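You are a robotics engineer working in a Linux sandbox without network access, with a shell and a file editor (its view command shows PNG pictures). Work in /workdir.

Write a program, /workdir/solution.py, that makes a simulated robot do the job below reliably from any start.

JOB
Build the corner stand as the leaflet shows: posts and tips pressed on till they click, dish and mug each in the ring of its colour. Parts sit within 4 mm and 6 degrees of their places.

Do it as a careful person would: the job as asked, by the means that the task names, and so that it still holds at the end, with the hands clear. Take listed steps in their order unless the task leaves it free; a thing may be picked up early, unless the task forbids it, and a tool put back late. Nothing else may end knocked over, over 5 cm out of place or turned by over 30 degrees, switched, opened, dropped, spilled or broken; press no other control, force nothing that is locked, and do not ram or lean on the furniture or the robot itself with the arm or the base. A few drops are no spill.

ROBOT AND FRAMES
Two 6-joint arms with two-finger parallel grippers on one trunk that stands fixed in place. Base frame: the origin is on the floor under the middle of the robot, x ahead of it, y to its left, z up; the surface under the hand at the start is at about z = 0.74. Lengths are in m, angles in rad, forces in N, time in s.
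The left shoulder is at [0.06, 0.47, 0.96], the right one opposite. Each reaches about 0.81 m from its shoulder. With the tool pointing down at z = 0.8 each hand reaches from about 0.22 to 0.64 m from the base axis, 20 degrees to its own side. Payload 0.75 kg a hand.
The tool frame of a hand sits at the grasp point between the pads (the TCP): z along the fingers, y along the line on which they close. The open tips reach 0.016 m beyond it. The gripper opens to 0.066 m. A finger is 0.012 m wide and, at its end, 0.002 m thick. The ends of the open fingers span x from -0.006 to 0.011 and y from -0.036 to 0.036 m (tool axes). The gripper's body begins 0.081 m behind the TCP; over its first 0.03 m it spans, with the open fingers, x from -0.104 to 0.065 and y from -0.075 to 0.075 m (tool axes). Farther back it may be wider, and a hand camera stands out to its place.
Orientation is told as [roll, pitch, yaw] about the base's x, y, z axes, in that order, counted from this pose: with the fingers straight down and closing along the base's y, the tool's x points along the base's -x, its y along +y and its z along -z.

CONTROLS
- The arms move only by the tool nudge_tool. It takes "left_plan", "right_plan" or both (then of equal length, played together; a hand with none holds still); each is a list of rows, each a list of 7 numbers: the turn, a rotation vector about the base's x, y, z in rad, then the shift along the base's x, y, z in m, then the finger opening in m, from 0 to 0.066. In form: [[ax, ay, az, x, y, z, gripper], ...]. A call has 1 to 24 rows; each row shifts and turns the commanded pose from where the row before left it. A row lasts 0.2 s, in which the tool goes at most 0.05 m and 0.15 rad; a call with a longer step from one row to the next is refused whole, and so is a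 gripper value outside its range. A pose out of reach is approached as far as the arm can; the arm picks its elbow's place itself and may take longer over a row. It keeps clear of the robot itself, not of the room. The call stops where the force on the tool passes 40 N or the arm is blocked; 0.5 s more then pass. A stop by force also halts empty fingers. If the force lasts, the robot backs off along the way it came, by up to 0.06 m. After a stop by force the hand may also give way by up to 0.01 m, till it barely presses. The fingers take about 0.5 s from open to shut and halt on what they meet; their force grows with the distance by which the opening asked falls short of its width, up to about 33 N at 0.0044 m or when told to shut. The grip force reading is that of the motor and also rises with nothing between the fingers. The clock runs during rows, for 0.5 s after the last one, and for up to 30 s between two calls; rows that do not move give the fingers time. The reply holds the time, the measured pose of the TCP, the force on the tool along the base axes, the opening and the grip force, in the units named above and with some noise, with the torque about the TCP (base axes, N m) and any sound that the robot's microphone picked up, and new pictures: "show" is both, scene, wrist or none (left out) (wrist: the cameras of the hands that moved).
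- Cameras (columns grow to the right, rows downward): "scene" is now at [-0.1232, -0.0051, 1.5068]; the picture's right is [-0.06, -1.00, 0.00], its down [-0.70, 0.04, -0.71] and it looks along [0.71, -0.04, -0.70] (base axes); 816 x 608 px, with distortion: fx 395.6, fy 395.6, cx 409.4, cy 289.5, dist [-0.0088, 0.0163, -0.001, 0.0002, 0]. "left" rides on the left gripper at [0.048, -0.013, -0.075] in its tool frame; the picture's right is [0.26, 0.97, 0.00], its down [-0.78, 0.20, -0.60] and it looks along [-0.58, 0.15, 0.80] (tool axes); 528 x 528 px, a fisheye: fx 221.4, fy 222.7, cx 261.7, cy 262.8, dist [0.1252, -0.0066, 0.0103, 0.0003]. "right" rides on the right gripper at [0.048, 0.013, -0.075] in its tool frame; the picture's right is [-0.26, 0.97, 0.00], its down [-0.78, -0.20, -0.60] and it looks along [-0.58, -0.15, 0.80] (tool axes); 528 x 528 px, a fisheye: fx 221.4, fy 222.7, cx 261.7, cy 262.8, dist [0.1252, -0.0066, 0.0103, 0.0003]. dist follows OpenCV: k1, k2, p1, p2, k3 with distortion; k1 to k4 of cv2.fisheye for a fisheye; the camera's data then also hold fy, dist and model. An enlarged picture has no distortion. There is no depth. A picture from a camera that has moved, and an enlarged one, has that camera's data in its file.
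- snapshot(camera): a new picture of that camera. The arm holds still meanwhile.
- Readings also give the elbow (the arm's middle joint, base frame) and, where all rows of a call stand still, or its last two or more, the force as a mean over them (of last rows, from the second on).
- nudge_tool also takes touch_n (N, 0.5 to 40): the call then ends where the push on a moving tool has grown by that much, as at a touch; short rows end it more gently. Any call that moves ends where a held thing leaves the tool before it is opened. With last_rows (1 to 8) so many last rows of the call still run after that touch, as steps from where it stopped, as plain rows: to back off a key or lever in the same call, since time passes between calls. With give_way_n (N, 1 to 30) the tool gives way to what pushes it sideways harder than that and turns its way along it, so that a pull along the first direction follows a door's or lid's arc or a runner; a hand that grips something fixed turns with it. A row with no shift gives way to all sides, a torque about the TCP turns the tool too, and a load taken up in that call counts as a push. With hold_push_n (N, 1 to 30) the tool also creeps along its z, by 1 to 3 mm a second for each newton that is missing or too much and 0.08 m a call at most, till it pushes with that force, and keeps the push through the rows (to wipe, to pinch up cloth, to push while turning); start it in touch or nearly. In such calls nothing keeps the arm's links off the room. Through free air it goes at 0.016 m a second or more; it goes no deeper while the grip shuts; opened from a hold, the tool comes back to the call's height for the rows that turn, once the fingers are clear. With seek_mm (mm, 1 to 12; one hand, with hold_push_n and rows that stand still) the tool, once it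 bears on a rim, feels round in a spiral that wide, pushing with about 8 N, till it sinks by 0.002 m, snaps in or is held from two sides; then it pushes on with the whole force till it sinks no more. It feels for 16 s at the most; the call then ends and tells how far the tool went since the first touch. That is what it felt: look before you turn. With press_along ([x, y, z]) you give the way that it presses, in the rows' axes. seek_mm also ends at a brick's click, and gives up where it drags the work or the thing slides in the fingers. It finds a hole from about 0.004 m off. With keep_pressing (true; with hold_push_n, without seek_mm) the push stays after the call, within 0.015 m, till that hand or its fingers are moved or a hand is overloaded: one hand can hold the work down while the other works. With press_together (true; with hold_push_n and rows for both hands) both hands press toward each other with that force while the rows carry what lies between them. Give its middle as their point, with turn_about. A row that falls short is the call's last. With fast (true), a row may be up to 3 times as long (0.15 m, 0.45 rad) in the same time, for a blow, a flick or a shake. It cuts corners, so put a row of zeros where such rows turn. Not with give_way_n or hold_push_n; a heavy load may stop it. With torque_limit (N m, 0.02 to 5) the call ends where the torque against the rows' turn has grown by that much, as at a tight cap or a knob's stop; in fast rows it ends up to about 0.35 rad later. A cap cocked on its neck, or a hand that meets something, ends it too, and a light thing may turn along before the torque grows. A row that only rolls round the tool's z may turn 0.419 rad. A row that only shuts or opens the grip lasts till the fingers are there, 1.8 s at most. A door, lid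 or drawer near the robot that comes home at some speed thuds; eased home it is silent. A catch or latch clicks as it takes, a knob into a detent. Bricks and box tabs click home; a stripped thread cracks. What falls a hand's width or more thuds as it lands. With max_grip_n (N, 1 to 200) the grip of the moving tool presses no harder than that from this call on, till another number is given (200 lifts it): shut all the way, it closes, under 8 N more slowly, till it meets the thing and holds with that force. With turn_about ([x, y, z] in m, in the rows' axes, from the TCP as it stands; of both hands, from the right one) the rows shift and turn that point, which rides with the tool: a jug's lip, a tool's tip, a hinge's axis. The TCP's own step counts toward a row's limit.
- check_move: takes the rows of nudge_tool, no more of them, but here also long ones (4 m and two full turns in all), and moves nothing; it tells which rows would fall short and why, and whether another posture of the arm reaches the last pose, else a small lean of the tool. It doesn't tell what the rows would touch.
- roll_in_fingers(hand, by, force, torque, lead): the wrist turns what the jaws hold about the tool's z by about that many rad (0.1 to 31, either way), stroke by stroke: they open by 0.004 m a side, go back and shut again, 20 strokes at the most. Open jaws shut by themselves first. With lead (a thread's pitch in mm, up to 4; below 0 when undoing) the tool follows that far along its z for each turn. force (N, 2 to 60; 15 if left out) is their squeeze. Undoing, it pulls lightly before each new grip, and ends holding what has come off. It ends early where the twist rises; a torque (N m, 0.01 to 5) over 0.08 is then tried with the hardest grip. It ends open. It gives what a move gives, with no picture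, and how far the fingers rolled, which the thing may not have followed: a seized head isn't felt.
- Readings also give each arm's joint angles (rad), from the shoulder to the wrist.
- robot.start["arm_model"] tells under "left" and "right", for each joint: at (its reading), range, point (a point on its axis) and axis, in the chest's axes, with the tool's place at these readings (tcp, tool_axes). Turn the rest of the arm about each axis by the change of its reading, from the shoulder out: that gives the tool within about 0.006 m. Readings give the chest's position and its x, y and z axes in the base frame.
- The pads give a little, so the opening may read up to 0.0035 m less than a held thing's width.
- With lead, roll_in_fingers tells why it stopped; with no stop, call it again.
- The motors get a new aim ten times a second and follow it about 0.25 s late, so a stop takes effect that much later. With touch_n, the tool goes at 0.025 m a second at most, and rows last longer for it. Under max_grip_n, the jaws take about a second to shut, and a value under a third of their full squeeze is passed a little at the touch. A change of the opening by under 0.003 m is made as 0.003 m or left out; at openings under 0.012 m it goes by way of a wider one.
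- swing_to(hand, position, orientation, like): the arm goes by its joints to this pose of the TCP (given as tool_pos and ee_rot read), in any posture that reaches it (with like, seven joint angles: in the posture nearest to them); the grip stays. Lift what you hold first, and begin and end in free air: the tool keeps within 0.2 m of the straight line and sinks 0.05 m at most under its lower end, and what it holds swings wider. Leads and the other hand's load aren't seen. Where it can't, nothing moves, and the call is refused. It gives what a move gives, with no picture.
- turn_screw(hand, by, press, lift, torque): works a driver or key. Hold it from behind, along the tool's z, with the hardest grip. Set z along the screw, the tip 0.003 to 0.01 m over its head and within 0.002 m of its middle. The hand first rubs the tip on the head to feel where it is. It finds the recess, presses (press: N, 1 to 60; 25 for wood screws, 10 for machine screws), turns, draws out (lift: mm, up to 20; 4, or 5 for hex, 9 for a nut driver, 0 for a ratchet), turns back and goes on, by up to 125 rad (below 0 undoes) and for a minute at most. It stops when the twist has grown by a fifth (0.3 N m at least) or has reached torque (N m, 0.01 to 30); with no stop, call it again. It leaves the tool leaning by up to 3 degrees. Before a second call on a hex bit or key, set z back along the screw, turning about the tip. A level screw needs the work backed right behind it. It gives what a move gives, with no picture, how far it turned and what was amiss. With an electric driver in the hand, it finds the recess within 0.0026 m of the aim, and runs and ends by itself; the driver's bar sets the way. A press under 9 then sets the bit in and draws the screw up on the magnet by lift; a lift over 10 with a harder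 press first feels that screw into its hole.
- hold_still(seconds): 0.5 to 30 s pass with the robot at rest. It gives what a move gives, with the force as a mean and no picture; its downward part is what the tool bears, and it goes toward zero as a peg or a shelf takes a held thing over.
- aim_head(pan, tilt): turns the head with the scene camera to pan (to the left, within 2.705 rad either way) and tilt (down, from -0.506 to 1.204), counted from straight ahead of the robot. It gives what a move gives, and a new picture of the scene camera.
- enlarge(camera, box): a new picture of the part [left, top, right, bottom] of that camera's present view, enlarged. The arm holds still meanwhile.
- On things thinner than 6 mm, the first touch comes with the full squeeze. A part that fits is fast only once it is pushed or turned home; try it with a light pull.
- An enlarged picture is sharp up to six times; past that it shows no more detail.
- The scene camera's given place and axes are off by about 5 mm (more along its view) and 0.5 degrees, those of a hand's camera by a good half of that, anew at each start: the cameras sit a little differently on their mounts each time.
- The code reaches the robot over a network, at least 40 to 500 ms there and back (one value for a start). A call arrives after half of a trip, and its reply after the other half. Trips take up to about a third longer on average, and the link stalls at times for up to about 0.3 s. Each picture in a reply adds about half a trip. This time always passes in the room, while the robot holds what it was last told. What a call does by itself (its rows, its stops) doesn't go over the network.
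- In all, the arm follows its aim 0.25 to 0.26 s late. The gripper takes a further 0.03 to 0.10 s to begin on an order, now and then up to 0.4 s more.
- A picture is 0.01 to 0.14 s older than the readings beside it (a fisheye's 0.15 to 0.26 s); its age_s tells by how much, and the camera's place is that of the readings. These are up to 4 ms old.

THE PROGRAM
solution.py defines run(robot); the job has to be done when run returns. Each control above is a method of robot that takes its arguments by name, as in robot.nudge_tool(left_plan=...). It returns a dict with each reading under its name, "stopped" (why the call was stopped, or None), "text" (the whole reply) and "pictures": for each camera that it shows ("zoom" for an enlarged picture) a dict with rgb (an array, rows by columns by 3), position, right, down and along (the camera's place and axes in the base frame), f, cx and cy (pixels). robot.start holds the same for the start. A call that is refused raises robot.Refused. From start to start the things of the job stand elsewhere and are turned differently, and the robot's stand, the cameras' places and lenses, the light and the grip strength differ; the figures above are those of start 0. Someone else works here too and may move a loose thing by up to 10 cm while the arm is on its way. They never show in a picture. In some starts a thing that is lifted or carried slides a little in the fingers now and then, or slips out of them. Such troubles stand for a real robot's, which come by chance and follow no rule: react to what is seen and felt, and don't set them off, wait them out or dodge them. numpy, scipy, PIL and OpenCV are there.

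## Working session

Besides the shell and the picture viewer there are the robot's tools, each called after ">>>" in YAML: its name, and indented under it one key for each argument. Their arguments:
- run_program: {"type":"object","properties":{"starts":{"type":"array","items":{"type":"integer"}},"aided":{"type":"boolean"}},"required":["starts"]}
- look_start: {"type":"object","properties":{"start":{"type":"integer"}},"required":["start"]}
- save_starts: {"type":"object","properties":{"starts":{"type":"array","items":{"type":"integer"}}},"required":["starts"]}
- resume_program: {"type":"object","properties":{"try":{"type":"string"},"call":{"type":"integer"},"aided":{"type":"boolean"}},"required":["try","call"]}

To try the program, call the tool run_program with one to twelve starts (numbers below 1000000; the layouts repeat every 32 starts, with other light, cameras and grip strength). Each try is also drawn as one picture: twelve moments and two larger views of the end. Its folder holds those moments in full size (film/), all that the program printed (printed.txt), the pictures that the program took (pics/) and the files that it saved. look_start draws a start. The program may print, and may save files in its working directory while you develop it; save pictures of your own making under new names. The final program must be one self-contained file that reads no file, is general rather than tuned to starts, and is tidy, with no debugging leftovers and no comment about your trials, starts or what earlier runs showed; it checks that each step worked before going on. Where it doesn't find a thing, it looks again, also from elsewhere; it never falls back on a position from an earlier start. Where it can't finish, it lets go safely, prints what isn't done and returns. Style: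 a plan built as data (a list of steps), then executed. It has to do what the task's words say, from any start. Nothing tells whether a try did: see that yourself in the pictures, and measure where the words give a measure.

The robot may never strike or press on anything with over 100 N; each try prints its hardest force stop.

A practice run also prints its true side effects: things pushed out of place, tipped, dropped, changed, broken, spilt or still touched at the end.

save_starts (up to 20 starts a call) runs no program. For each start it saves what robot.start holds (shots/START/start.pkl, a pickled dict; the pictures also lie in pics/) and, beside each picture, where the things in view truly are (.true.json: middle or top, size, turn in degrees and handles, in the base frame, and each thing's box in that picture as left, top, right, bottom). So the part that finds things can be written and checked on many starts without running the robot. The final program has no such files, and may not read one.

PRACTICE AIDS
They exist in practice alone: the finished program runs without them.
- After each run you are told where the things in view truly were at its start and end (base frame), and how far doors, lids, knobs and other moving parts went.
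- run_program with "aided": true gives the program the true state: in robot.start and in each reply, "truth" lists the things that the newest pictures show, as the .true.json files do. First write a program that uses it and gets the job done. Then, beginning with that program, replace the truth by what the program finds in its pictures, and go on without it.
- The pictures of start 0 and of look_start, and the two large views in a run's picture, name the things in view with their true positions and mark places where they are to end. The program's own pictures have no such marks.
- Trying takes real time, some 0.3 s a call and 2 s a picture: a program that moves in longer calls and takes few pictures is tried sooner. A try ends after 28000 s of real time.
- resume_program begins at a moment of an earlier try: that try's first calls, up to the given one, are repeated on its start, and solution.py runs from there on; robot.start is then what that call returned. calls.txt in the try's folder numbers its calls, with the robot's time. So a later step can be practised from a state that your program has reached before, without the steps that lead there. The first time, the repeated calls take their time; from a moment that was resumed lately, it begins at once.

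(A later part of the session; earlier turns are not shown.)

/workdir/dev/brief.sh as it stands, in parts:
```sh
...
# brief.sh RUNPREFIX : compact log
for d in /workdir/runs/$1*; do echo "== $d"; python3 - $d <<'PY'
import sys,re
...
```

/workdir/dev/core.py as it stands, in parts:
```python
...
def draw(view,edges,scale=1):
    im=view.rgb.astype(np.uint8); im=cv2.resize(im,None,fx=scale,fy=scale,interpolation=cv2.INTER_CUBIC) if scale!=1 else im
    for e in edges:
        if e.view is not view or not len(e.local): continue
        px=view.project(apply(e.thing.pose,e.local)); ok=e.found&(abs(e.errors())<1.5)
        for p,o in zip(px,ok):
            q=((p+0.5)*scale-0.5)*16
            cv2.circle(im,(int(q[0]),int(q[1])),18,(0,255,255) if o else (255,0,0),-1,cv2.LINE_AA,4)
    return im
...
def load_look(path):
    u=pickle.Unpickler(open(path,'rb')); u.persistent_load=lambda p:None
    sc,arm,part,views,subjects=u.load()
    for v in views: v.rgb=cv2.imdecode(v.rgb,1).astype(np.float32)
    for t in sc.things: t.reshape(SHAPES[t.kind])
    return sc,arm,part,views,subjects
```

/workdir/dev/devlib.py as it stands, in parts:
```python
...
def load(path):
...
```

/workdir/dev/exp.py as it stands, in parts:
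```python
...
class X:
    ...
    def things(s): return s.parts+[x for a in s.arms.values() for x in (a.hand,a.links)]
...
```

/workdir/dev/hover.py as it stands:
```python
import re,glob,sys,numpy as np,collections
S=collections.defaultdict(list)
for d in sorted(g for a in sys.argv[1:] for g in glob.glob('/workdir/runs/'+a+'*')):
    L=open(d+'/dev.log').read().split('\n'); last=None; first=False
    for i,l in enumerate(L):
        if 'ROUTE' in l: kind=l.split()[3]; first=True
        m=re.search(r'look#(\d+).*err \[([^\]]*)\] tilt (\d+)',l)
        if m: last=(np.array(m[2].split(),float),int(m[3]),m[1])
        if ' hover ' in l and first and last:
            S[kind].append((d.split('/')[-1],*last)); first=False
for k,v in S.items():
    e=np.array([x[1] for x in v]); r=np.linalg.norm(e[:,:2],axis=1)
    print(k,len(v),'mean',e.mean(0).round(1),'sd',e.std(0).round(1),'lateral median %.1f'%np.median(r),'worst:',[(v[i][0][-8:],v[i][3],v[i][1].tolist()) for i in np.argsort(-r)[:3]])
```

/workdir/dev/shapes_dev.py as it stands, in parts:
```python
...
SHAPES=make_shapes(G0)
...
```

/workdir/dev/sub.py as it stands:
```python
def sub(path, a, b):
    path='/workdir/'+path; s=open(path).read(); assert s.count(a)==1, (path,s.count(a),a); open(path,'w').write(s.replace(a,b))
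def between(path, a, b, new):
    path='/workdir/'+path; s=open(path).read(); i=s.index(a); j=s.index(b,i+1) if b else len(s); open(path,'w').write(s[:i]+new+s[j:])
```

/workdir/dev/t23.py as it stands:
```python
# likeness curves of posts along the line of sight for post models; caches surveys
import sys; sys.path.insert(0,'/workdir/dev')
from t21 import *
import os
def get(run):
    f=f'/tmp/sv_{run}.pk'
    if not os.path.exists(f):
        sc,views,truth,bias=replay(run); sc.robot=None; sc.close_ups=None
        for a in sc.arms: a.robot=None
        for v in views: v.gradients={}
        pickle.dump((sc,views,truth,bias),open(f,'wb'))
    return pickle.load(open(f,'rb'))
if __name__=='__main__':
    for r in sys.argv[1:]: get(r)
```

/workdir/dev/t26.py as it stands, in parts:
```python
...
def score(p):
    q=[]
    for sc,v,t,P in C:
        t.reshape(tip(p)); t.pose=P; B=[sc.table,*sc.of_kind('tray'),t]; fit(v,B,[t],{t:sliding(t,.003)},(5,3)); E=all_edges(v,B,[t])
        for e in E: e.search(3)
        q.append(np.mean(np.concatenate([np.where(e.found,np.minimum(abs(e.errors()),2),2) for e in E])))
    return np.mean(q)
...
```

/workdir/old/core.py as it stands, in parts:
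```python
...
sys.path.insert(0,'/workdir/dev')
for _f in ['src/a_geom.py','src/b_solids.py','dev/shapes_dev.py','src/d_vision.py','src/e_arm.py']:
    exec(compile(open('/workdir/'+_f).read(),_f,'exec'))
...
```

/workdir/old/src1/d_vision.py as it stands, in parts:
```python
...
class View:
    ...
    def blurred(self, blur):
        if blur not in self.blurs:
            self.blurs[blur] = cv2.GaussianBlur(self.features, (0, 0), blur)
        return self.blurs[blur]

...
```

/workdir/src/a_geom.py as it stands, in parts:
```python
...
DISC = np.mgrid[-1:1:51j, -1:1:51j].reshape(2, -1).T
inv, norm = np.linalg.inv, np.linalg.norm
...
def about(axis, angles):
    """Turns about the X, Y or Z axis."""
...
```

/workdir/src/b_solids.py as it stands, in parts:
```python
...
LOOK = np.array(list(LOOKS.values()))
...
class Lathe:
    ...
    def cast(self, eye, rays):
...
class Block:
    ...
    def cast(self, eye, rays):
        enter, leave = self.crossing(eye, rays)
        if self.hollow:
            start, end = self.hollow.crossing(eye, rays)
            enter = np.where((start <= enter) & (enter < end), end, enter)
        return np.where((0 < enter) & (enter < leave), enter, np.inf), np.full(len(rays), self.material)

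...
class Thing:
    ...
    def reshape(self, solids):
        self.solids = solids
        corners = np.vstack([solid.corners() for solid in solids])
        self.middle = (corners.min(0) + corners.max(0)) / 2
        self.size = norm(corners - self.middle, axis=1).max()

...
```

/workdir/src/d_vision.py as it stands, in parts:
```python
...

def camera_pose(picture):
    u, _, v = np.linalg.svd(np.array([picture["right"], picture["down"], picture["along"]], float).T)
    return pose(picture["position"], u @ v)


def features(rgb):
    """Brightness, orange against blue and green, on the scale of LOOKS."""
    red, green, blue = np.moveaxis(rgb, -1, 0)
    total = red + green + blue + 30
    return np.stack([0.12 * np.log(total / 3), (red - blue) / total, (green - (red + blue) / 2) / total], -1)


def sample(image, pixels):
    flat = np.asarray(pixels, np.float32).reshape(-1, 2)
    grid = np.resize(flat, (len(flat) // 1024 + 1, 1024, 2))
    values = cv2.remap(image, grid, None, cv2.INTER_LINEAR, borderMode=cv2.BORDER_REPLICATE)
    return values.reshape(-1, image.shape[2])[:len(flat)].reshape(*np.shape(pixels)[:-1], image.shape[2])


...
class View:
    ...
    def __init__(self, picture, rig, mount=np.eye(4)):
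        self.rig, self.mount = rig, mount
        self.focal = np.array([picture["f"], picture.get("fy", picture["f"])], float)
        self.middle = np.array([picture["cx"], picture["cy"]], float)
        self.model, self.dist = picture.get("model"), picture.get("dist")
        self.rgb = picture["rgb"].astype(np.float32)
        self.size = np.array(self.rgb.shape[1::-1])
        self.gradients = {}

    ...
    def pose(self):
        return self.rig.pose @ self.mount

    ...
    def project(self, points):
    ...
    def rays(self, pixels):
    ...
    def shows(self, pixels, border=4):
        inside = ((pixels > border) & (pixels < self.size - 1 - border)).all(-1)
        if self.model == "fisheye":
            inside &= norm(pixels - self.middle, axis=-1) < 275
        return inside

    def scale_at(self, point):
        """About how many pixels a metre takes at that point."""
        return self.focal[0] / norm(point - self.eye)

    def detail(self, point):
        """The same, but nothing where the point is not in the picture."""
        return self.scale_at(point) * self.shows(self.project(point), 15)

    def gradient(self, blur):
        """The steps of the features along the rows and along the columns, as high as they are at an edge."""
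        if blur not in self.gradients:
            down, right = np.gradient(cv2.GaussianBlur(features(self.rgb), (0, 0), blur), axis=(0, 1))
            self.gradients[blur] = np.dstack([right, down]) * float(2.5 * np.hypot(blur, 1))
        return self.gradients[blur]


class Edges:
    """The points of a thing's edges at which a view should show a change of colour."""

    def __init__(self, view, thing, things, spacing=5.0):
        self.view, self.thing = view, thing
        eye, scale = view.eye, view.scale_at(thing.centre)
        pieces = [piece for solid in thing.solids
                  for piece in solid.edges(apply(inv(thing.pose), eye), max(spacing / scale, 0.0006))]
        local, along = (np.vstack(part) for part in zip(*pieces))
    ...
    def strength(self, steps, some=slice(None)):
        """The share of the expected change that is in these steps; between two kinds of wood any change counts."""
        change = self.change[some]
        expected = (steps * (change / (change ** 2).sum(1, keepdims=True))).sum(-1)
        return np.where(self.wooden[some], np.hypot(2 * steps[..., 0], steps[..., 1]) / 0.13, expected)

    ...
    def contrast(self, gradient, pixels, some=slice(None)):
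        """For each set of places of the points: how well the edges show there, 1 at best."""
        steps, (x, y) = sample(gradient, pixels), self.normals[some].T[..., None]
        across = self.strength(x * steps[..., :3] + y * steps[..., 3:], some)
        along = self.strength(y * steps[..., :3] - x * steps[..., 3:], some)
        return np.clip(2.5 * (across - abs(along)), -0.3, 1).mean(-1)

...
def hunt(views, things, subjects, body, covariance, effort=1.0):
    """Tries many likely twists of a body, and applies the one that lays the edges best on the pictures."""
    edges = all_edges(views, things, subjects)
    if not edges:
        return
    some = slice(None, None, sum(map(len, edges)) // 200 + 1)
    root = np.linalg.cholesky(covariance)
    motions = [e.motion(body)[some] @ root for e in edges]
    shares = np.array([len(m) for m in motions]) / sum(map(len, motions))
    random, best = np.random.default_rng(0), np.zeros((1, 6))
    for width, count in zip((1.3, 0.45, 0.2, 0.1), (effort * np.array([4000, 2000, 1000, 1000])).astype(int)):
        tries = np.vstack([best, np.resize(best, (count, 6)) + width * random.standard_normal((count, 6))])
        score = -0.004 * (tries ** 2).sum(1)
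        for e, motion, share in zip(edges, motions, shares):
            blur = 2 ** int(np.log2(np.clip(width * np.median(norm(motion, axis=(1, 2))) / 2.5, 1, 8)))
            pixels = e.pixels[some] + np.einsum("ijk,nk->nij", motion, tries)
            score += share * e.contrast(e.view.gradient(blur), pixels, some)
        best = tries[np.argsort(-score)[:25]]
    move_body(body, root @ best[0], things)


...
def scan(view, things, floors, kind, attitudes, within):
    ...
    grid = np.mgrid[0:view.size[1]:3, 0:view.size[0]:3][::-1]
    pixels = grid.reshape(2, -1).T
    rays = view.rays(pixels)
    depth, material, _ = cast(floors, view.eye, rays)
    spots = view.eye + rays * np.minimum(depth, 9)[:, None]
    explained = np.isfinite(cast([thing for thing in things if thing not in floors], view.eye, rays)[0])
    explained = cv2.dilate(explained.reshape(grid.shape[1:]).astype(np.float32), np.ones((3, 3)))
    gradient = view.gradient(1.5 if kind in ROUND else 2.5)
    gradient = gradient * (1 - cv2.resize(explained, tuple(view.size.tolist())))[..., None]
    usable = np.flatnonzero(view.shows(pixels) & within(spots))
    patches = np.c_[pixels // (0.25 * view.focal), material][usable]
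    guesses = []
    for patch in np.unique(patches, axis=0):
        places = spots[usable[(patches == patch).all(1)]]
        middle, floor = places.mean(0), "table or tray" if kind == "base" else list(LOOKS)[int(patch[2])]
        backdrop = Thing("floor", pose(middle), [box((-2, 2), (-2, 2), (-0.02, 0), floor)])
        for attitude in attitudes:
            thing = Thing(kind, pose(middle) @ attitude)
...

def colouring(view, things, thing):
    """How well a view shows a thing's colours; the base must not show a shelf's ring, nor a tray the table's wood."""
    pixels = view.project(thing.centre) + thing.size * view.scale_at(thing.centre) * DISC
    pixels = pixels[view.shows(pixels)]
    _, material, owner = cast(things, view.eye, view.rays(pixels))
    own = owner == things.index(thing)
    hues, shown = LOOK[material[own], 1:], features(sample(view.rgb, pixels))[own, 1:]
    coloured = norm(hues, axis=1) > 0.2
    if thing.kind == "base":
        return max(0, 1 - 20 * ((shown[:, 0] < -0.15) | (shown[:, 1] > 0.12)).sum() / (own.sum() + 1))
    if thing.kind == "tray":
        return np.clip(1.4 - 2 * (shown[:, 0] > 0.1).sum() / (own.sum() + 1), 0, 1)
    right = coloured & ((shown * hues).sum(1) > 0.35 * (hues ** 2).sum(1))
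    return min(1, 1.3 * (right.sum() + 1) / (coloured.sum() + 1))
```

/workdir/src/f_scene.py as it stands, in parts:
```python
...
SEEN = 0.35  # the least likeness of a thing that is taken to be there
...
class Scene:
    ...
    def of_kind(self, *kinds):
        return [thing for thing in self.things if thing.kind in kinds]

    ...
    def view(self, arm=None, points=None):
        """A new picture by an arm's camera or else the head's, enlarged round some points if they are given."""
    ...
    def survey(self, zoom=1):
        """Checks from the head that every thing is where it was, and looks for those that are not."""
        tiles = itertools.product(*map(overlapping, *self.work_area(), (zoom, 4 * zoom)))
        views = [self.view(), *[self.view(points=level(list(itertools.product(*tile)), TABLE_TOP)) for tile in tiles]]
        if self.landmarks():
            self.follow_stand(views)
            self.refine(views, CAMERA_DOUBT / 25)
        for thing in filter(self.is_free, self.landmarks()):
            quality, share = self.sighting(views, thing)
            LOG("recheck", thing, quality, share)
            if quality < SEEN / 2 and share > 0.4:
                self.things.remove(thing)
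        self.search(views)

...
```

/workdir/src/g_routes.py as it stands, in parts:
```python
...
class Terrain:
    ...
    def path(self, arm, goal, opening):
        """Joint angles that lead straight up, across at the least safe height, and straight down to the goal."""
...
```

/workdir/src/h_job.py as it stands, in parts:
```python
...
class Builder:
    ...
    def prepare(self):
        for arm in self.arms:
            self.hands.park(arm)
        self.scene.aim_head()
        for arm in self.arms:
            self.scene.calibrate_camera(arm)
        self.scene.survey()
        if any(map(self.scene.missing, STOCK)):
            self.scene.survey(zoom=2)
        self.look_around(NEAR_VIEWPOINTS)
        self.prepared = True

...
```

```bash
cd /workdir && python3 - <<'E'
import sys; sys.path.insert(0,'dev')
from sub import *
f='src/d_vision.py'
sub(f,'''    red, green, blue = np.moveaxis(rgb, -1, 0)''','''    red, green, blue = np.moveaxis(np.float32(rgb), -1, 0)''')
sub(f,'''        self.rgb = picture["rgb"].astype(np.float32)''','''        self.rgb = np.ascontiguousarray(picture["rgb"], np.uint8)''')
between(f,'    def gradient(self, blur):','class Edges:','''    def gradient(self, blur):
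        """The steps of the features along the rows and the columns, as high as they are at an edge.

        It takes little memory: it counts in whole GRADIENT_UNITs, and is the smaller the more it is blurred.
        """
        if blur not in self.gradients:
            down, right = np.gradient(cv2.GaussianBlur(features(self.rgb), (0, 0), blur), axis=(0, 1))
            steps = np.dstack([right, down]) * float(2.5 * np.hypot(blur, 1) / GRADIENT_UNIT)
            self.gradients[blur] = cv2.resize(steps, (self.size // int(blur)).tolist()).astype(np.int16)
        return self.gradients[blur]


''')
sub(f,'''def camera_pose(picture):''','''GRADIENT_UNIT = 1e-4


def camera_pose(picture):''')
sub(f,'''        change = self.change[some]
''','''        change = np.float32(self.change[some])
''')
sub(f,'''        steps, (x, y) = sample(gradient, pixels), self.normals[some].T[..., None]
''','''        steps = sample(gradient, (pixels + 0.5) * (gradient.shape[1::-1] / self.view.size) - 0.5)
        x, y = np.float32(GRADIENT_UNIT * self.normals[some]).T[..., None]
''')
sub(f,'''    gradient = gradient * (1 - cv2.resize(explained, tuple(view.size.tolist())))[..., None]
''','''    gradient = gradient * (1 - cv2.resize(explained, gradient.shape[1::-1]))[..., None]
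''')
sub(f,'''            pixels = e.pixels[some] + np.einsum("ijk,nk->nij", motion, tries)
            score += share * e.contrast(e.view.gradient(blur), pixels, some)
''','''            for batch in np.array_split(np.arange(len(tries)), len(tries) // 1000 + 1):
                pixels = e.pixels[some] + np.tensordot(tries[batch], motion, (1, 2))
                score[batch] += share * e.contrast(e.view.gradient(blur), pixels, some)
''')
between(f,'def colouring(',None,'''def colouring(view, things, thing):
    """How well a view shows a thing's colours; the base must not show a shelf's ring, nor a tray the table's wood."""
    pixels = view.project(thing.centre) + thing.size * view.scale_at(thing.centre) * DISC
    pixels = pixels[view.shows(pixels)]
    _, material, owner = cast(things, view.eye, view.rays(pixels))
    own, shown = owner == things.index(thing), features(sample(view.rgb, pixels))[:, 1:]
    if not own.any():
        return 1.0
    orange, green = shown[own].T
    if thing.kind == "base":
        return max(0, 1 - 20 * np.mean((orange < -0.15) | (green > 0.12)))
    if thing.kind == "tray":
        return np.clip(1.5 - 2 * np.mean(orange > np.percentile(shown[:, 0], (10, 75)).mean()), 0, 1)
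    hues = LOOK[material[own], 1:]
    coloured = norm(hues, axis=1) > 0.2
    right = coloured & ((shown[own] * hues).sum(1) > 0.35 * (hues ** 2).sum(1))
    return min(1, 1.3 * (right.sum() + 1) / (coloured.sum() + 1))
''')
sub('dev/core.py',"v.rgb=cv2.imdecode(v.rgb,1).astype(np.float32)","v.rgb=cv2.imdecode(v.rgb,1)")
sub('dev/core.py',"im=view.rgb.astype(np.uint8);","im=view.rgb.astype(np.uint8).copy();")
sub('dev/t23.py',"    return pickle.load(open(f,'rb'))","    r=pickle.load(open(f,'rb'))\n    for v in r[1]: v.rgb=v.rgb.astype(np.uint8)\n    for t in r[0].things: t.reshape(SHAPES[t.kind])\n    return r")
E
OMP_NUM_THREADS=1 python3 /tmp/m.py
cat > /tmp/c.py <<'E'
import sys; sys.path.insert(0,'/workdir/dev')
from t23 import *
for run in '025_start2 025_start3 025_start7 025_start10 025_start13 025_start15 025_start31 025_start4'.split():
    sc,views,truth,bias=get(run); trays=sc.of_kind('tray'); sc.things=[sc.table]; s=''
    for t in trays:
        P=t.pose
        for Q in (P,P@pose((-0.076,0.076,0))@about(Z,np.pi/2),P@pose((0.076,-0.076,0))@about(Z,np.pi/2),P@pose((0.08,0,0)),P@pose((0,0.06,0))):
            t.pose=Q; s+=' %.2f'%colouring(max(views,key=lambda v:v.detail(t.centre)),sc.bodies+[t],t)
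        s+=' |'
    print(run,s)
E
python3 /tmp/c.py
```

```text
imports 81
scan base 20 peak 38 rss 154
hunt base 21 peak 61 rss 189
scan base 82 peak 53 rss 251
scan base 88 peak 68 rss 272
025_start4 131s tray 0.75 0.39(1,3) | leaf 0.66 | soap 0.95(-2,1) | base 0.88 | mug  0.80(-3,0) | post 0.80 0.91 0.72 0.80 0.67 0.67 | mug 0.91 | dish 0.79 | tip 0.88 0.86 0.80 
after survey 285 130 [[2.5, 4, 1, 2], [8, 2, 1, 4, 1.5], [8, 2, 1, 4, 1.5], [8, 2, 1, 4, 1.5], [8, 2, 1, 4, 1.5]]
planner 49
straight 49
relayed 85 360
planner 74
straight 74
relayed 86 360
planner 74
straight 74
relayed 85 360
025_start2  1.00 0.94 0.40 0.86 0.88 | 1.00 0.44 0.51 0.92 0.66 |
025_start3  1.00 0.41 0.27 0.91 0.64 | 1.00 0.50 0.70 1.00 0.71 |
025_start7  1.00 0.52 0.30 0.84 0.59 | 0.98 0.46 0.98 0.91 0.70 |
025_start10  1.00 1.00 0.61 1.00 0.88 | 1.00 0.26 0.07 0.79 0.62 |
025_start13  1.00 0.54 1.00 1.00 0.80 | 1.00 0.24 0.50 0.79 0.59 |
025_start15  1.00 0.54 0.12 0.99 0.63 | 1.00 0.53 0.89 1.00 0.72 |
025_start31  1.00 0.28 0.19 0.78 0.64 | 1.00 0.60 1.00 1.00 0.83 |
025_start4  1.00 0.25 0.44 0.82 0.70 | 1.00 0.41 0.84 1.00 0.62 |
```

```bash
cd /workdir && python3 - <<'E'
import sys; sys.path.insert(0,'dev')
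from sub import *
sub('src/f_scene.py','''            if quality < SEEN / 2 and share > 0.4:''','''            if quality < (1.3 * SEEN if thing.kind == "tray" else SEEN / 2) and share > 0.4:''')
sub('src/h_job.py','''        if any(map(self.scene.missing, STOCK)):
            self.scene.survey(zoom=2)
''','''        self.scene.survey(zoom=2 if any(map(self.scene.missing, STOCK)) else 1)
''')
sub('dev/brief.sh','for d in /workdir/runs/$1*; do','for d in $(ls -d /workdir/runs/$1 2>/dev/null || ls -d /workdir/runs/$1*); do')
E
for s in 6 8 12 14; do dev/brief.sh 026_start$s | cut -c1-190; done; python3 dev/hover.py 026
```

```text
== /workdir/runs/026_start6
33 t802 #4 post l c0.7 l0.40 | seat | d(0.2,2.2) | d(0.5,2.2) | snap@20.0  minq 0.80/0.76 n7
95 t944 #11 post l c0.2 l0.30 | seat | d(0.4,1.4) | snap@10.5  minq 0.82/0.81 n6
134 t1022 #17 post l c1.7 l0.70 | seat | d(0.8,1.5) | snap@8.0  minq 0.81/0.76 n6
174 t1120 #23 soap shelf l c0.3 l0.10 | seat | d(1.1,2.1) | d(0.8,1.8)  minq 0.75/0.86 n7
214 t1236 #30 dish l c6.0 l0.90 | seat | d(2.1,1.6) | d(1.6,0.8)  minq 0.72/0.73 n7
255 t1347 #37 post l c0.3 l0.50 | seat | d(0.9,1.4) | snap@18.0  minq 0.79/0.69 n6
301 t1469 #43 post l c1.2 l0.70 | seat | d(0.4,0.9) | snap@13.0  minq 0.80/0.77 n6
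344 t1576 #49 post l c3.8 l0.90 | seat | d(0.4,1.3) | snap@8.0  minq 0.80/0.73 n6
379 t1669 #55 mug shelf l c0.2 l0.10 | seat | d(0.4,2.3) | d(0.2,2.1)  minq 0.77/0.75 n7
415 t1761 #62 tip l c2.5 l0.50 | seat | d(0.9,7.2) | d(0.6,4.4) | snap@12.0  minq 0.72/0.46 n6
470 t1920 #68 tip l c2.4 l0.50 | seat | d(0.9,6.7) | snap@18.0  minq 0.76/0.71 n5
511 t2045 #73 tip l c1.6 l0.60 | seat | d(0.7,7.3) | snap@13.0  minq 0.73/0.64 n5
552 t2196 #78 mug l c4.1 l0.95 | seat | d(0.2,0.9) | d(0.4,0.7) | **607 #85 PRINT The stand is built.  minq 0.57/0.67 n7
**607 #85 end
== /workdir/runs/026_start8
32 t800 #4 post r c3.1 l0.70 | seat | d(0.3,1.5) | snap@10.5  minq 0.80/0.76 n6
76 t904 #10 post r c0.4 l0.40 | seat | d(0.2,1.2) | snap@13.0  minq 0.86/0.81 n6
119 t988 #16 post r c1.0 l0.60 | seat | d(0.9,1.8) | snap@15.5  minq 0.81/0.72 n6
160 t1088 #22 soap shelf l c0.3 l0.00 | seat | d(0.9,5.3) | d(0.8,1.5) | d(0.3,1.)  minq 0.79/0.94 n10
218 t1260 #32 dish r c0.6 l0.55 | seat | d(0.8,0.6) | d(0.9,0.3)  minq 0.81/0.62 n7
259 t1370 #39 post r c2.0 l0.90 | seat | d(0.8,1.9) | snap@8.0  minq 0.77/0.68 n6
295 t1473 #45 post r c0.7 l0.50 | seat | d(0.3,1.8) | snap@10.5  minq 0.84/0.78 n6
329 t1567 #51 post r c1.0 l0.70 | seat | d(0.1,1.4) | snap@18.0  minq 0.86/0.81 n6
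373 t1677 #57 mug shelf l c0.2 l0.10 | **382 #59 PRINT Trouble: the left camera does not show the mug shelf where expected  minq 0.43/0.12 n2
391 t1727 #59 mug shelf l c0.3 l0.10 | seat | d(0.3,4.) | d(0.8,1.3)  minq 0.83/0.64 n7
429 t1833 #66 tip l c1.7 l0.60 | seat | d(0.3,6.6) | d(1.1,4.) | snap@12.0  minq 0.70/0.56 n6
482 t1987 #72 tip r c2.0 l0.70 | seat | d(0.7,6.5) | snap@18.0  minq 0.69/0.73 n5
524 t2130 #77 tip r c4.0 l0.80 | stop  minq 0.78/0.63 n4
550 t2210 #81 tip l c0.7 l0.00 | seat | d(0.9,6.4) | snap@15.5  minq 0.82/0.65 n5
592 t2376 #86 mug r c1.0 l0.70 | seat | d(0.4,1.5) | d(1.5,0.3) | **651 #93 PRINT The stand is built.  minq 0.60/0.38 n7
**651 #93 end
== /workdir/runs/026_start12
32 t785 #4 post l c1.3 l0.60 | seat | d(0.5,1.8) | d(0.6,2.1) | d(0.2,2.1) | snap@24.0  minq 0.82/0.83 n8
106 t951 #12 post r c2.1 l0.70 | seat | d(0.4,1.3) | d(0.6,1.2) | snap@20.0  minq 0.80/0.76 n7
174 t1103 #19 post r c1.5 l0.70 | seat | d(0.5,2.6) | snap@10.5  minq 0.80/0.70 n6
213 t1224 #25 soap shelf l c0.3 l0.10 | seat | d(0.4,0.5) | d(0.8,0.3)  minq 0.86/0.95 n7
257 t1335 #32 dish r c1.6 l0.70 | seat | d(1.0,3.) | d(1.4,0.5)  minq 0.73/0.70 n7
301 t1445 #39 post l c2.1 l0.70 | seat | d(0.5,0.1) | snap@13.0  minq 0.82/0.65 n6
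348 t1564 #45 post r c1.4 l0.80 | seat | d(0.6,0.7) | d(0.8,0.5) | d(0.9,0.6) | snap@24.0  minq 0.79/0.78 n8
428 t1764 #53 post r c1.4 l0.80 | seat | d(1.1,0.7) | snap@8.0  minq 0.83/0.72 n6
467 t1882 #59 mug shelf l c0.3 l0.10 | seat | d(0.9,0.7) | d(0.8,1.)  minq 0.92/0.88 n7
511 t2003 #66 tip l c1.2 l0.40 | **518 #68 PRINT Trouble: the left camera does not show the tip where expected  minq 0.56/0.00 n2
531 t2076 #68 tip l c1.6 l0.50 | seat | d(3.7,8.8) | d(0.9,5.4) | snap@8.0  minq 0.69/0.83 n7
583 t2286 #75 tip l c2.2 l0.60 | seat | d(1.5,6.9) | snap@10.5  minq 0.71/0.78 n5
620 t2391 #80 tip r c4.1 l0.90 | seat | d(0.1,6.2) | d(0.3,2.6) | snap@8.0  minq 0.76/0.75 n6
678 t2580 #86 mug r c1.7 l0.90 | seat | d(0.6,0.4) | d(1.7,0.4) | **734 #93 PRINT The stand is built.  minq 0.58/0.59 n7
**734 #93 end
== /workdir/runs/026_start14
31 t803 #4 post l c2.5 l0.80 | seat | d(1.3,0.7) | snap@8.0  minq 0.82/0.75 n6
70 t914 #10 post r c0.7 l0.50 | seat | d(0.4,7.) | snap@15.5  minq 0.84/0.79 n6
117 t1018 #16 post r c1.3 l0.60 | seat | d(0.3,0.3) | d(0.2,2.3) | snap@20.0  minq 0.84/0.72 n7
178 t1185 #23 soap shelf l c0.4 l0.00 | seat | d(0.3,2.9) | d(0.3,-0.2)  minq 0.89/0.85 n7
218 t1296 #30 dish r c0.8 l0.60 | **224 #31 PRINT Trouble: the right camera does not show the dish where expected  minq 0.62/0.00 n1
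233 t1338 #31 dish r c1.1 l0.60 | seat | d(0.2,1.3) | d(0.4,0.4)  minq 0.85/0.59 n7
275 t1455 #38 post r c2.6 l0.90 | seat | d(0.8,1.5) | snap@13.0  minq 0.82/0.74 n6
316 t1572 #44 post r c0.8 l0.60 | seat | d(0.3,0.7) | snap@18.0  minq 0.83/0.72 n6
357 t1691 #50 post r c1.2 l0.70 | seat | d(0.4,0.9) | d(0.5,1.8) | snap@16.0  minq 0.85/0.75 n7
419 t1869 #57 mug shelf l c0.3 l0.20 | seat | d(0.7,0.5) | d(1.0,0.5)  minq 0.90/0.90 n7
459 t1992 #64 tip r c6.7 l0.00 | stop | **476 #67 PRINT Trouble: the right camera does not show the base where expected  minq 0.51/0.67 n3
stop  minq 0.72/0.85 n2
499 t2135 #69 tip l c1.2 l0.50 | seat | d(0.4,5.6) | snap  minq 0.75/0.78 n5
542 t2302 #74 tip r c2.0 l0.70 | seat | d(0.6,6.5) | snap@8.0  minq 0.68/0.87 n5
582 t2429 #79 tip r c3.7 l0.80 | seat | d(0.9,6.7) | snap@10.5  minq 0.82/0.57 n5
621 t2553 #84 mug r c1.2 l0.80 | seat | d(1.0,1.8) | d(1.6,0.3) | **680 #91 PRINT The stand is built.  minq 0.61/0.54 n7
**680 #91 end
post 24 mean [0.2 0.2 0.1] sd [1.1 0.7 0.6] lateral median 1.1 worst: [('_start12', '44', [2.4, 0.6, -1.5]), ('_start14', '9', [2.1, 1.3, -0.0]), ('6_start8', '15', [1.8, 0.8, -0.4])]
soap 4 mean [-0.2 -0.4  1. ] sd [0.5 0.3 0.7] lateral median 0.7 worst: [('_start12', '30', [-0.5, -0.7, 0.9]), ('_start14', '28', [0.6, -0.5, -0.2]), ('6_start8', '27', [-0.5, -0.5, 1.6])]
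dish 4 mean [ 0.4  0.1 -0. ] sd [0.4 0.6 0.3] lateral median 0.9 worst: [('6_start6', '35', [0.0, 1.0, -0.4]), ('_start14', '36', [0.9, -0.2, 0.5]), ('_start12', '37', [0.6, -0.7, 0.0])]
mug 8 mean [ 0.1 -0.1  0.3] sd [1.  0.7 0.7] lateral median 1.3 worst: [('_start14', '62', [1.6, -0.2, 0.1]), ('6_start8', '91', [-1.5, -0.4, 0.3]), ('_start12', '91', [1.4, -0.2, -0.4])]
tip 12 mean [0.5 0.4 0.3] sd [1.3 0.7 0.3] lateral median 1.3 worst: [('_start14', '74', [3.2, -0.5, 0.0]), ('6_start6', '78', [-1.2, 1.9, 0.5]), ('6_start8', '86', [-2.2, 0.1, 0.3])]
```

```bash
cd /workdir && awk '$1>=50 && $1<=106' runs/026_start12/dev.log | cut -c1-150; echo; for s in 8 12 14; do grep -B2 -A2 "Trouble" runs/026_start$s/dev.log | cut -c1-190; done
```

```text
 50  831   look#7 q [0.9  0.86] hand [ 2.   1.7  1.6  0.4 -0.5  0.2]  inhand [-0.6 -0.8 -0.   0.3  0.4 -0.9] err [0.  0.2 0.9] tilt 3
 54  842   look#8 q [0.9  0.84] hand [-0.2 -0.2 -0.2  0.1 -0.1  0. ]  inhand [-0.   0.3  0.1 -0.2 -0.1  0.2] err [-0.4  0.4  0.5] tilt 0
 58  852   look#9 q [0.88 0.83] hand [-0.1 -0.2  0.2  0.  -0.  -0. ]  inhand [-0.1 -0.  -0.  -0.1 -0.2  0. ] err [-0.8  0.4  0.7] tilt 0
 60  857   hover [-0.1  0.4 16.3  0.2 -0.   0.2]
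 62  861   press 1.5 [ 0.4 -0.2 -0.8  0.2 -0.4 -0.2] F [ 1.4 -3.1  7.5]
 65  868   look#10 q [0.87 0.84] hand [-0.1  0.2  0.3  0.  -0.1  0. ]  inhand [ 0.3 -0.1 -0.4  0.   0.2 -0. ] err [-0.3  0.3  0.8] tilt 0
 65  869   down [-0.2  0.5  1.8  0.2 -0.4  0. ]
 66  873   press 3.0 [-0.7 -0.2 -0.1  0.1 -0.3 -0.1] F [ 1.1 -0.8  8.3]
 67  875   press 5.5 [-0.5  0.2 -0.3 -0.1 -0.2 -0.1] F [-0.4 -1.1 12. ]
 68  877   press 8.0 [-0.4  0.3 -0.3 -0.3 -0.1  0.1] F [-3.   2.9 10.2]
 69  879   press 10.5 [-0.1 -0.2 -0.5  0.   0.2  0.3] F [-1.4  0.9 13.2]
 70  881   press 13.0 [ 0.3 -0.6 -0.6  0.1  0.1  0. ] F [ 0.6 -1.1 15.6]
 71  883   press 15.5 [-0.2 -0.5 -1.8 -0.   0.3 -0.1] F [ 1.2 -2.  16.1]
 72  885   press 18.0 [-1.5  0.  -6.1 -0.3  0.2  0.1] F [ 2.4 -1.1 15.9]
 73  887   press 0 [-0.1  0.1  0.1  0.1 -0.   0.3] F [-0.8  1.6  0.9]
 79  898   look#11 q [0.86 0.84] hand [ 0.2  0.2 -0.1 -0.   0.2 -0. ]  part [ 1.6 -0.2  2.1] err [-0.5  0.1  1.1] tilt 0
 79  898   down [-0.5  0.3  2.1  0.2 -0.4  0.4]
 84  909   press 4.0 [-2.2  0.8 -2.6  0.3  0.6 -0.1] F [-0.3  0.3  1.5]
 85  912   press 8.0 [ -4.3   1.2 -11.9   0.2   1.1  -0. ] F [-0.3 -2.   1.2]
 86  914   press 0 [-0.4  0.3 -0.3  0.1  0.1  0.1] F [ 0.9 -1.7 -0.3]
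 92  923   look#12 q [0.87 0.86] hand [-0.1 -0.1 -0.4 -0.1 -0.  -0. ]  part [ 0.4 -0.2  0. ] err [-0.3 -0.3  1.1] tilt 0
 92  923   down [-0.2 -0.1  2.1  0.3 -0.5  0.1]
 98  933   press 4.0 [ 0.8 -2.1  3.2 -0.2 -0.1 -0.5] F [ 2.4 -1.1  7.9]
 99  935   press 8.0 [-1.9 -0.2  1.3  0.2  0.4  0.4] F [-0.9  0.1  8. ]
100  937   press 12.0 [-0.7 -0.8  0.1 -0.2  0.  -0.1] F [ 0.4 -1.4 13.8]
101  940   press 16.0 [-0.5 -1.2 -0.2 -0.3 -0.1 -0.3] F [-0.7  0.2 17.5]
102  941   press 20.0 [-0.8 -1.2 -0.6 -0.3 -0.  -0.1] F [-0.7  0.6 20.2]
103  944    heard snap
103  944   press 24.0 [-1.5 -0.7 -1.6 -0.4  0.   0.3] F [ 0.4 -1.2 22.9]
104  946   press 0 [-0.1  0.3  1.  -0.   0.   0. ] F [-0.8  0.8  1.5]
106  951 ROUTE post on the x right cost 2.1 lean 0.70 w18 [ 0.469 -0.228  0.745] [ 0.27 -0.79  1.57  0.96  0.86 -2.05]

379 1694   look#58 q [0.91 0.96] hand [-0.4  1.8 -0.9  0.3 -0.2 -0.1]  part [ 2.5  1.2 -0. ] err [-2.2  2.9 -0. ] tilt 0
382 1699   look#59 q [0.43 0.12] hand [ 0.1 -0.1 -1.2  0.3 -0.2  0.3]  part [2.8 6.2 0. ] err [52.6  0.  -0. ] tilt 0
382 1699 PRINT Trouble: the left camera does not show the mug shelf where expected
391 1715 recheck mug shelf q0.01 share0.81
391 1725 found mug shelf 0.96 [0.484 0.276 0.758] axis [-0. -0.  1.] [ 0.8  7.8 -0. ]
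515 2014   look#67 q [0.78 0.73] hand [ 0.4 -0.1 -1.2  0.3  0.2  0.3]  part [-0.1  0.2 -0. ] err [-0.2 -1.  -0. ] tilt 0
518 2020   look#68 q [0.56 0.  ] hand [ 0.6 -0.5 -0.6  0.1 -0.1  0.4]  part [-0.2 -0.7 -0. ] err [20.6 51.3 -0. ] tilt 0
518 2020 PRINT Trouble: the left camera does not show the tip where expected
531 2075 found tip 0.91 [ 0.288 -0.152  0.756] axis [0. 0. 1.] [-2.4  1.9 -0. ]
531 2076 ROUTE tip on the x left cost 1.6 lean 0.50 w20 [ 0.288 -0.152  0.745] [-1.26 -0.36  0.76  0.15  0.63 -0.34]
218 1296 ROUTE dish on the x right cost 0.8 lean 0.60 w3 [ 0.56  -0.162  0.745] [ 0.71 -0.52  1.14 -0.71  0.61  1.22]
224 1317   look#31 q [0.62 0.  ] hand [-0.   0.1 -1.6 -0.2 -0.2  0. ]  part [5.4 6.8 0. ] err [50.6 38.2 -0.5] tilt 0
224 1317 PRINT Trouble: the right camera does not show the dish where expected
233 1337 found dish 0.89 [ 0.515 -0.193  0.758] axis [ 0. -0.  1.] [-2.5  5.8 -0.5]
233 1338 ROUTE dish on the x right cost 1.1 lean 0.60 w3 [ 0.515 -0.193  0.745] [ 0.74 -0.34  0.77 -0.6   1.28  1.87]
--
472 2033  deliver stop [ 0.363 -0.068  0.74 ] gap 17.5 [ 0.92 -0.6   1.19  0.02  0.97 -0.97]
476 2050   look#67 q [0.51 0.67] hand [-0.1 -0.  -0.3  0.2 -0.1  0.2]  inhand [ 0.2 -0.1  0.6  0.4  0.5 -0. ] err [ 1.3 -1.3 -0.9] tilt 4
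476 2050 PRINT Trouble: the right camera does not show the base where expected
485 2082  deliver stop [ 0.363 -0.068  0.74 ] gap 17.9 [ 0.91 -0.6   1.2   0.02  0.96  1.12]
490 2110   look#68 q [0.74 0.85] hand [-0.1 -0.6 -0.4  0.1 -0.1  0.4]  inhand [-1.  -0.9  0.9  5.2 -0.8  1.2] err [-0.7 -0.7  1.8] tilt 7
```

```bash
cd /workdir && cat > dev/calls.py <<'E'
# calls.py RUN a b : readings of calls a..b
import sys,pickle,numpy as np
np.set_printoptions(precision=1,suppress=True,linewidth=200)
run,a,b=sys.argv[1],int(sys.argv[2]),int(sys.argv[3])
with open(f'/workdir/runs/{run}/log.pkl','rb') as f:
    for i in range(b+1):
        n,kw,r=pickle.load(f)
        if i<a or n!='nudge_tool': continue
        h='left' if 'left_plan' in kw else 'right'; P=np.array(kw[h+'_plan'])
        print(i,h[0],len(P),'shift',P[:,3:6].sum(0)*1e3,'open %.1f gap %.1f grip %.1f'%(P[-1,6]*1e3,r[h+'_finger_gap']*1e3,r[h+'_gripper_force']),'pos',np.array(r[h+'_tool_pos'])*1e3,'F',np.array(r[h+'_ft_force']),r.get('heard') or '',r.get('stopped') or '')
E
python3 dev/calls.py 026_start12 73 104; grep -n "press 0" runs/026_start12/dev.log | sed -n 9,14p; awk '$1>=375 && $1<=426' runs/026_start12/dev.log | cut -c1-120
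```

```text
73 l 3 shift [10.  -6.9 27. ] open 0.0 gap 16.6 grip 29.8 pos [490.6 146.5 824.4] F [-0.8  1.6  0.9]  
74 l 1 shift [0. 0. 0.] open 36.6 gap 36.7 grip 0.0 pos [490.6 146.3 824.5] F [ 1.4 -1.2  0.2]  
75 l 9 shift [ 0.6 -0.9 69.8] open 36.6 gap 36.7 grip 0.1 pos [490.8 147.3 882.7] F [ 0.3  0.5 -2.7]  
76 l 3 shift [ -3.3  -4.1 -18.8] open 36.6 gap 36.7 grip 0.2 pos [490.2 141.5 881.1] F [0.5 0.  1.7]  
77 l 1 shift [0. 0. 0.] open 36.6 gap 36.7 grip 0.0 pos [490.2 141.4 880.9] F [ 0.8 -1.   1. ]  
80 l 5 shift [ -1.7   0.8 -11.1] open 20.0 gap 19.6 grip 0.0 pos [488.2 142.5 869.9] F [-2.   2.6  0.1]  
81 l 3 shift [ 1.5 -1.  -1.4] open 20.0 gap 19.6 grip 0.0 pos [488.6 141.6 867.9] F [0.  1.3 0.6]  
82 l 1 shift [0. 0. 0.] open 6.0 gap 5.1 grip 0.1 pos [488.7 141.9 867.4] F [-2.6  3.3 -0.6]  
83 l 4 shift [ 1.8  1.8 -6.1] open 6.0 gap 5.1 grip 0.0 pos [489.8 141.  864.1] F [-1.   0.3  0.4]  
84 l 3 shift [-5.1  2.  -6.1] open 6.0 gap 5.1 grip 0.1 pos [487.3 143.2 858.8] F [-0.3  0.3  1.5]  
85 l 3 shift [ -1.1   0.3 -10.6] open 6.0 gap 5.1 grip 0.0 pos [485.1 143.5 849.5] F [-0.3 -2.   1.2]  
86 l 3 shift [ 0.6 -1.3  9. ] open 6.0 gap 5.1 grip 0.1 pos [484.7 143.8 849.2] F [ 0.9 -1.7 -0.3]  
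87 l 1 shift [0. 0. 0.] open 30.0 gap 30.2 grip 0.0 pos [484.4 144.1 848.9] F [ 1.9 -3.   0.4]  
88 l 5 shift [ 0.1 -0.6 31.7] open 30.0 gap 30.2 grip 0.0 pos [483.9 145.6 869.7] F [ 0.7 -0.6 -2.3]  
89 l 3 shift [ 4.8 -3.5  6.3] open 30.0 gap 30.2 grip 0.1 pos [487.9 142.7 875.5] F [ 1.  -1.2 -1.9]  
90 l 1 shift [0. 0. 0.] open 30.0 gap 30.2 grip 0.0 pos [488.2 142.4 875.9] F [ 0.4 -0.7 -1.2]  
93 l 4 shift [ -1.4   4.1 -23.2] open 20.0 gap 20.2 grip 0.0 pos [489.2 141.4 871.2] F [ 0.9 -1.   1. ]  
94 l 3 shift [-1.4  1.  -2.8] open 20.0 gap 20.2 grip 0.0 pos [487.4 143.  867.2] F [ 0.7 -0.6  0.9]  
95 l 3 shift [ 2.6 -1.9  0.2] open 20.0 gap 20.2 grip 0.0 pos [487.9 142.1 865.6] F [-2.1  1.6  1.1]  
96 l 1 shift [0. 0. 0.] open 6.0 gap 8.7 grip 18.1 pos [488.2 141.8 865.6] F [-1.6  1.8  1.1]  
97 l 3 shift [ 2.6 -0.9 -1.9] open 6.0 gap 8.8 grip 19.3 pos [490.1 140.4 865.6] F [-2.9  3.7  2.2]  
98 l 3 shift [-5.1  1.9 -5.1] open 6.0 gap 8.8 grip 19.0 pos [490.4 140.5 865.1] F [ 2.4 -1.1  7.9]  
99 l 3 shift [-2.5  1.7 -6. ] open 6.0 gap 8.8 grip 19.3 pos [487.8 142.4 863.1] F [-0.9  0.1  8. ]  
100 l 3 shift [-1.2  0.8 -7.2] open 6.0 gap 8.8 grip 18.9 pos [488.9 141.8 862. ] F [ 0.4 -1.4 13.8]  
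101 l 3 shift [-1.9  1.2 -6.6] open 6.0 gap 8.8 grip 19.1 pos [489.1 141.4 861.7] F [-0.7  0.2 17.5]  
102 l 3 shift [-2.   1.4 -5.8] open 6.0 gap 8.8 grip 19.6 pos [488.8 141.4 861.3] F [-0.7  0.6 20.2]  
103 l 3 shift [-1.9  1.4 -5.7] open 6.0 gap 8.8 grip 19.3 pos [488.1 141.9 860.3] F [ 0.4 -1.2 22.9] snap 
104 l 3 shift [11.6 -9.3 39.1] open 6.0 gap 8.8 grip 18.5 pos [488.  142.2 861.3] F [-0.8  0.8  1.5]  
154:346 1559   press 0 [ 0.2 -0.4  0.5  0.1 -0.2 -0.1] F [ 0.3 -1.9  0.3]
174:391 1678   press 0 [ 0.7  0.3  0.5  0.2 -0.3 -0.1] F [3.4 2.9 1.7]
181:409 1719   press 0 [ 0.5 -0.1  0.8  0.2 -0.1 -0. ] F [ 0.9  2.3 -0.1]
191:426 1759   press 0 [ 0.7  0.   2.1  0.1  0.  -0.1] F [-3.  -2.6 -1.1]
208:465 1877   press 0 [ 0.1  0.1  0.2 -0.  -0.1  0. ] F [0.  1.7 0.9]
221:506 1993   press 0 [-0.2  0.1  0.2  0.1  0.1  0.1] F [ 0.9 -0.8 -0.7]
375 1633   look#50 q [0.79 0.82] hand [ 0.   0.  -0.2  0.  -0.  -0. ]  inhand [ 0.  -0.1 -0.   0.  -0.  -0. ] err [ 0.4 
378 1641   hover [-0.4 -0.5 15.8 -0.4  0.4  0.1]
380 1646   press 1.5 [ 0.4  0.2 -0.4  0.2 -0.2 -0.1] F [2.  2.4 5.3]
383 1652   look#51 q [0.82 0.79] hand [-0.1  0.1  0.  -0.1  0.  -0.1]  inhand [ 0.2 -0.1 -0.2  0.   0.4 -0.1] err [ 1.1 
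383 1653   down [ 0.2  0.6  0.7 -0.5  0.5 -0. ]
384 1658   press 3.0 [ 0.9  1.  -0.2  0.  -0.1 -0.1] F [3.5 3.5 7.5]
385 1660   press 5.5 [ 0.7  0.9 -0.2  0.1 -0.2  0.1] F [2.8 3.1 9.5]
386 1663   press 8.0 [-0.2  0.1 -0.5  0.1  0.   0.4] F [ 1.3  0.4 11.5]
387 1666   press 10.5 [-0.4 -0.2 -0.5  0.  -0.  -0.1] F [ 2.5  3.7 13.1]
388 1669   press 13.0 [-1.5 -1.7 -0.5 -0.1  0.1 -0.1] F [-0.8 -1.1 14.4]
389 1671   press 15.5 [-1.7 -1.3 -0.7 -0.3  0.1  0. ] F [-2.3 -3.3 16.5]
390 1674   press 18.0 [-1.1 -1.2 -1.  -0.2  0.1 -0.2] F [-2.  -2.8 17.6]
391 1678   press 0 [ 0.7  0.3  0.5  0.2 -0.3 -0.1] F [3.4 2.9 1.7]
397 1691   look#52 q [0.8  0.82] hand [-0.1  0.  -0.3  0.1 -0.1  0.2]  part [0.8 1.  0.5] err [ 1.  -0.1 -1.5] tilt 0
397 1691   down [ 0.6  0.6  0.5  0.  -0.3  0.4]
405 1707   press 4.0 [ 0.2  0.8  1.1  0.1  0.2 -0.2] F [-0.2 -0.1  8.1]
406 1710   press 8.0 [ 0.4  1.3  1.   0.3 -0.1 -0.1] F [ 2.4  3.  12.6]
407 1713   press 12.0 [-0.1 -1.  -0.1 -0.1  0.  -0.1] F [ 0.9  1.  13. ]
408 1716   press 16.0 [-2.3 -1.  -6.4 -0.5  0.6  0.3] F [ 2.6  2.9 15.9]
409 1719   press 0 [ 0.5 -0.1  0.8  0.2 -0.1 -0. ] F [ 0.9  2.3 -0.1]
415 1729   look#53 q [0.79 0.82] hand [-0.1  0.1 -0.4  0.  -0.1  0. ]  part [0.5 0.  0.1] err [ 1.4 -0.1 -1.4] tilt 0
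415 1729   down [ 0.8  0.4  0.6  0.1 -0.5  0.5]
420 1740   press 4.0 [ 0.2  0.9  2.5  0.2 -0.1 -0.1] F [-1.  -1.8  7.8]
421 1743   press 8.0 [-0.7  0.5  2.4  0.1 -0.2  0. ] F [ 3.1  5.  12.7]
422 1746   press 12.0 [-1.5  0.1  2.   0.1  0.1  0.2] F [-2.5 -1.5 13.1]
423 1749   press 16.0 [-1.5 -0.6  2.1 -0.2  0.2  0. ] F [-1.7 -0.2 17.7]
424 1753   press 20.0 [-1.3 -0.3  1.8 -0.1  0.4 -0.1] F [-3.6 -4.8 19.1]
425 1756    heard snap
425 1756   press 24.0 [-1.1  0.1  0.8 -0.2  0.4  0.1] F [ 0.3  1.3 23.2]
426 1759   press 0 [ 0.7  0.   2.1  0.1  0.  -0.1] F [-3.  -2.6 -1.1]
```

```bash
cd /workdir && cp solution.py dev/stub.py && cat > solution.py <<'E'
import numpy as np, cv2
def run(robot):
    r=robot.snapshot(camera='scene'); p=r['pictures']['scene']
    R=np.array([p['right'],p['down'],p['along']]); q=R@(np.array([0.498,0.155,0.84])-p['position']); u=q[:2]/q[2]*p['f']+[p['cx'],p['cy']]
    z=robot.enlarge(camera='scene',box=[int(u[0]-68),int(u[1]-51),int(u[0]+68),int(u[1]+51)])['pictures']['zoom']['rgb']
    h=robot.snapshot(camera='left')['pictures']['left']['rgb']
    cv2.imwrite('both.png',np.hstack([cv2.resize(z,(708,528)),h])[...,::-1])
E
```

```text
(no output)
```

>>> resume_program:
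  try: "026_start12"
  call: 82

```text
start 12: the program ran to its end; ended at 193 s after 3 calls; force stops 0; side effects: cc post is still touched; picture: runs/027_start12/film.png
truly, at the start (base frame, m): marble stand base middle [0.456, 0.087, 0.756], turned -77.0 degrees; soap shelf middle [0.365, 0.309, 0.759], turned -94.0 degrees; mug shelf middle [0.535, 0.298, 0.758], turned -94.0 degrees; round soap dish middle [0.694, -0.228, 0.752], turned -152.0 degrees; tooth mug middle [0.539, -0.228, 0.782], turned -66.0 degrees; bamboo post middle [0.465, -0.119, 0.792], turned -88.0 degrees; bamboo post middle [0.468, -0.174, 0.792], turned -88.0 degrees; bamboo post middle [0.47, -0.229, 0.792], turned -88.0 degrees; bamboo post middle [0.4, -0.122, 0.792], turned -88.0 degrees; bamboo post middle [0.403, -0.177, 0.792], turned -88.0 degrees; bamboo post middle [0.405, -0.232, 0.792], turned -88.0 degrees; post tip middle [0.311, -0.101, 0.756], turned -52.0 degrees; post tip middle [0.507, -0.164, 0.756], turned -88.0 degrees; post tip middle [0.423, -0.046, 0.751], turned 83.0 degrees; black post tray middle [0.433, -0.175, 0.747], turned -88.0 degrees; black shelf tray middle [0.45, 0.304, 0.745], turned -94.0 degrees
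truly, at the end (base frame, m): marble stand base middle [0.456, 0.087, 0.756], turned -77.0 degrees; soap shelf middle [0.365, 0.309, 0.759], turned -94.0 degrees; mug shelf middle [0.535, 0.298, 0.758], turned -94.0 degrees; round soap dish middle [0.694, -0.228, 0.752], turned -152.0 degrees; tooth mug middle [0.539, -0.228, 0.782], turned -66.0 degrees; bamboo post middle [0.465, -0.119, 0.792], turned -88.0 degrees; bamboo post middle [0.468, -0.174, 0.792], turned -88.0 degrees; bamboo post middle [0.47, -0.229, 0.792], turned -88.0 degrees; bamboo post middle [0.5, 0.156, 0.809], turned -2.0 degrees; bamboo post middle [0.403, -0.177, 0.792], turned -88.0 degrees; bamboo post middle [0.405, -0.232, 0.792], turned -88.0 degrees; post tip middle [0.311, -0.101, 0.756], turned -52.0 degrees; post tip middle [0.507, -0.164, 0.756], turned -88.0 degrees; post tip middle [0.423, -0.046, 0.751], turned 83.0 degrees; black shelf tray middle [0.45, 0.304, 0.745], turned -94.0 degrees; corner stand leaflet middle [0.746, 0.11, 0.873], turned -90.0 degrees
```

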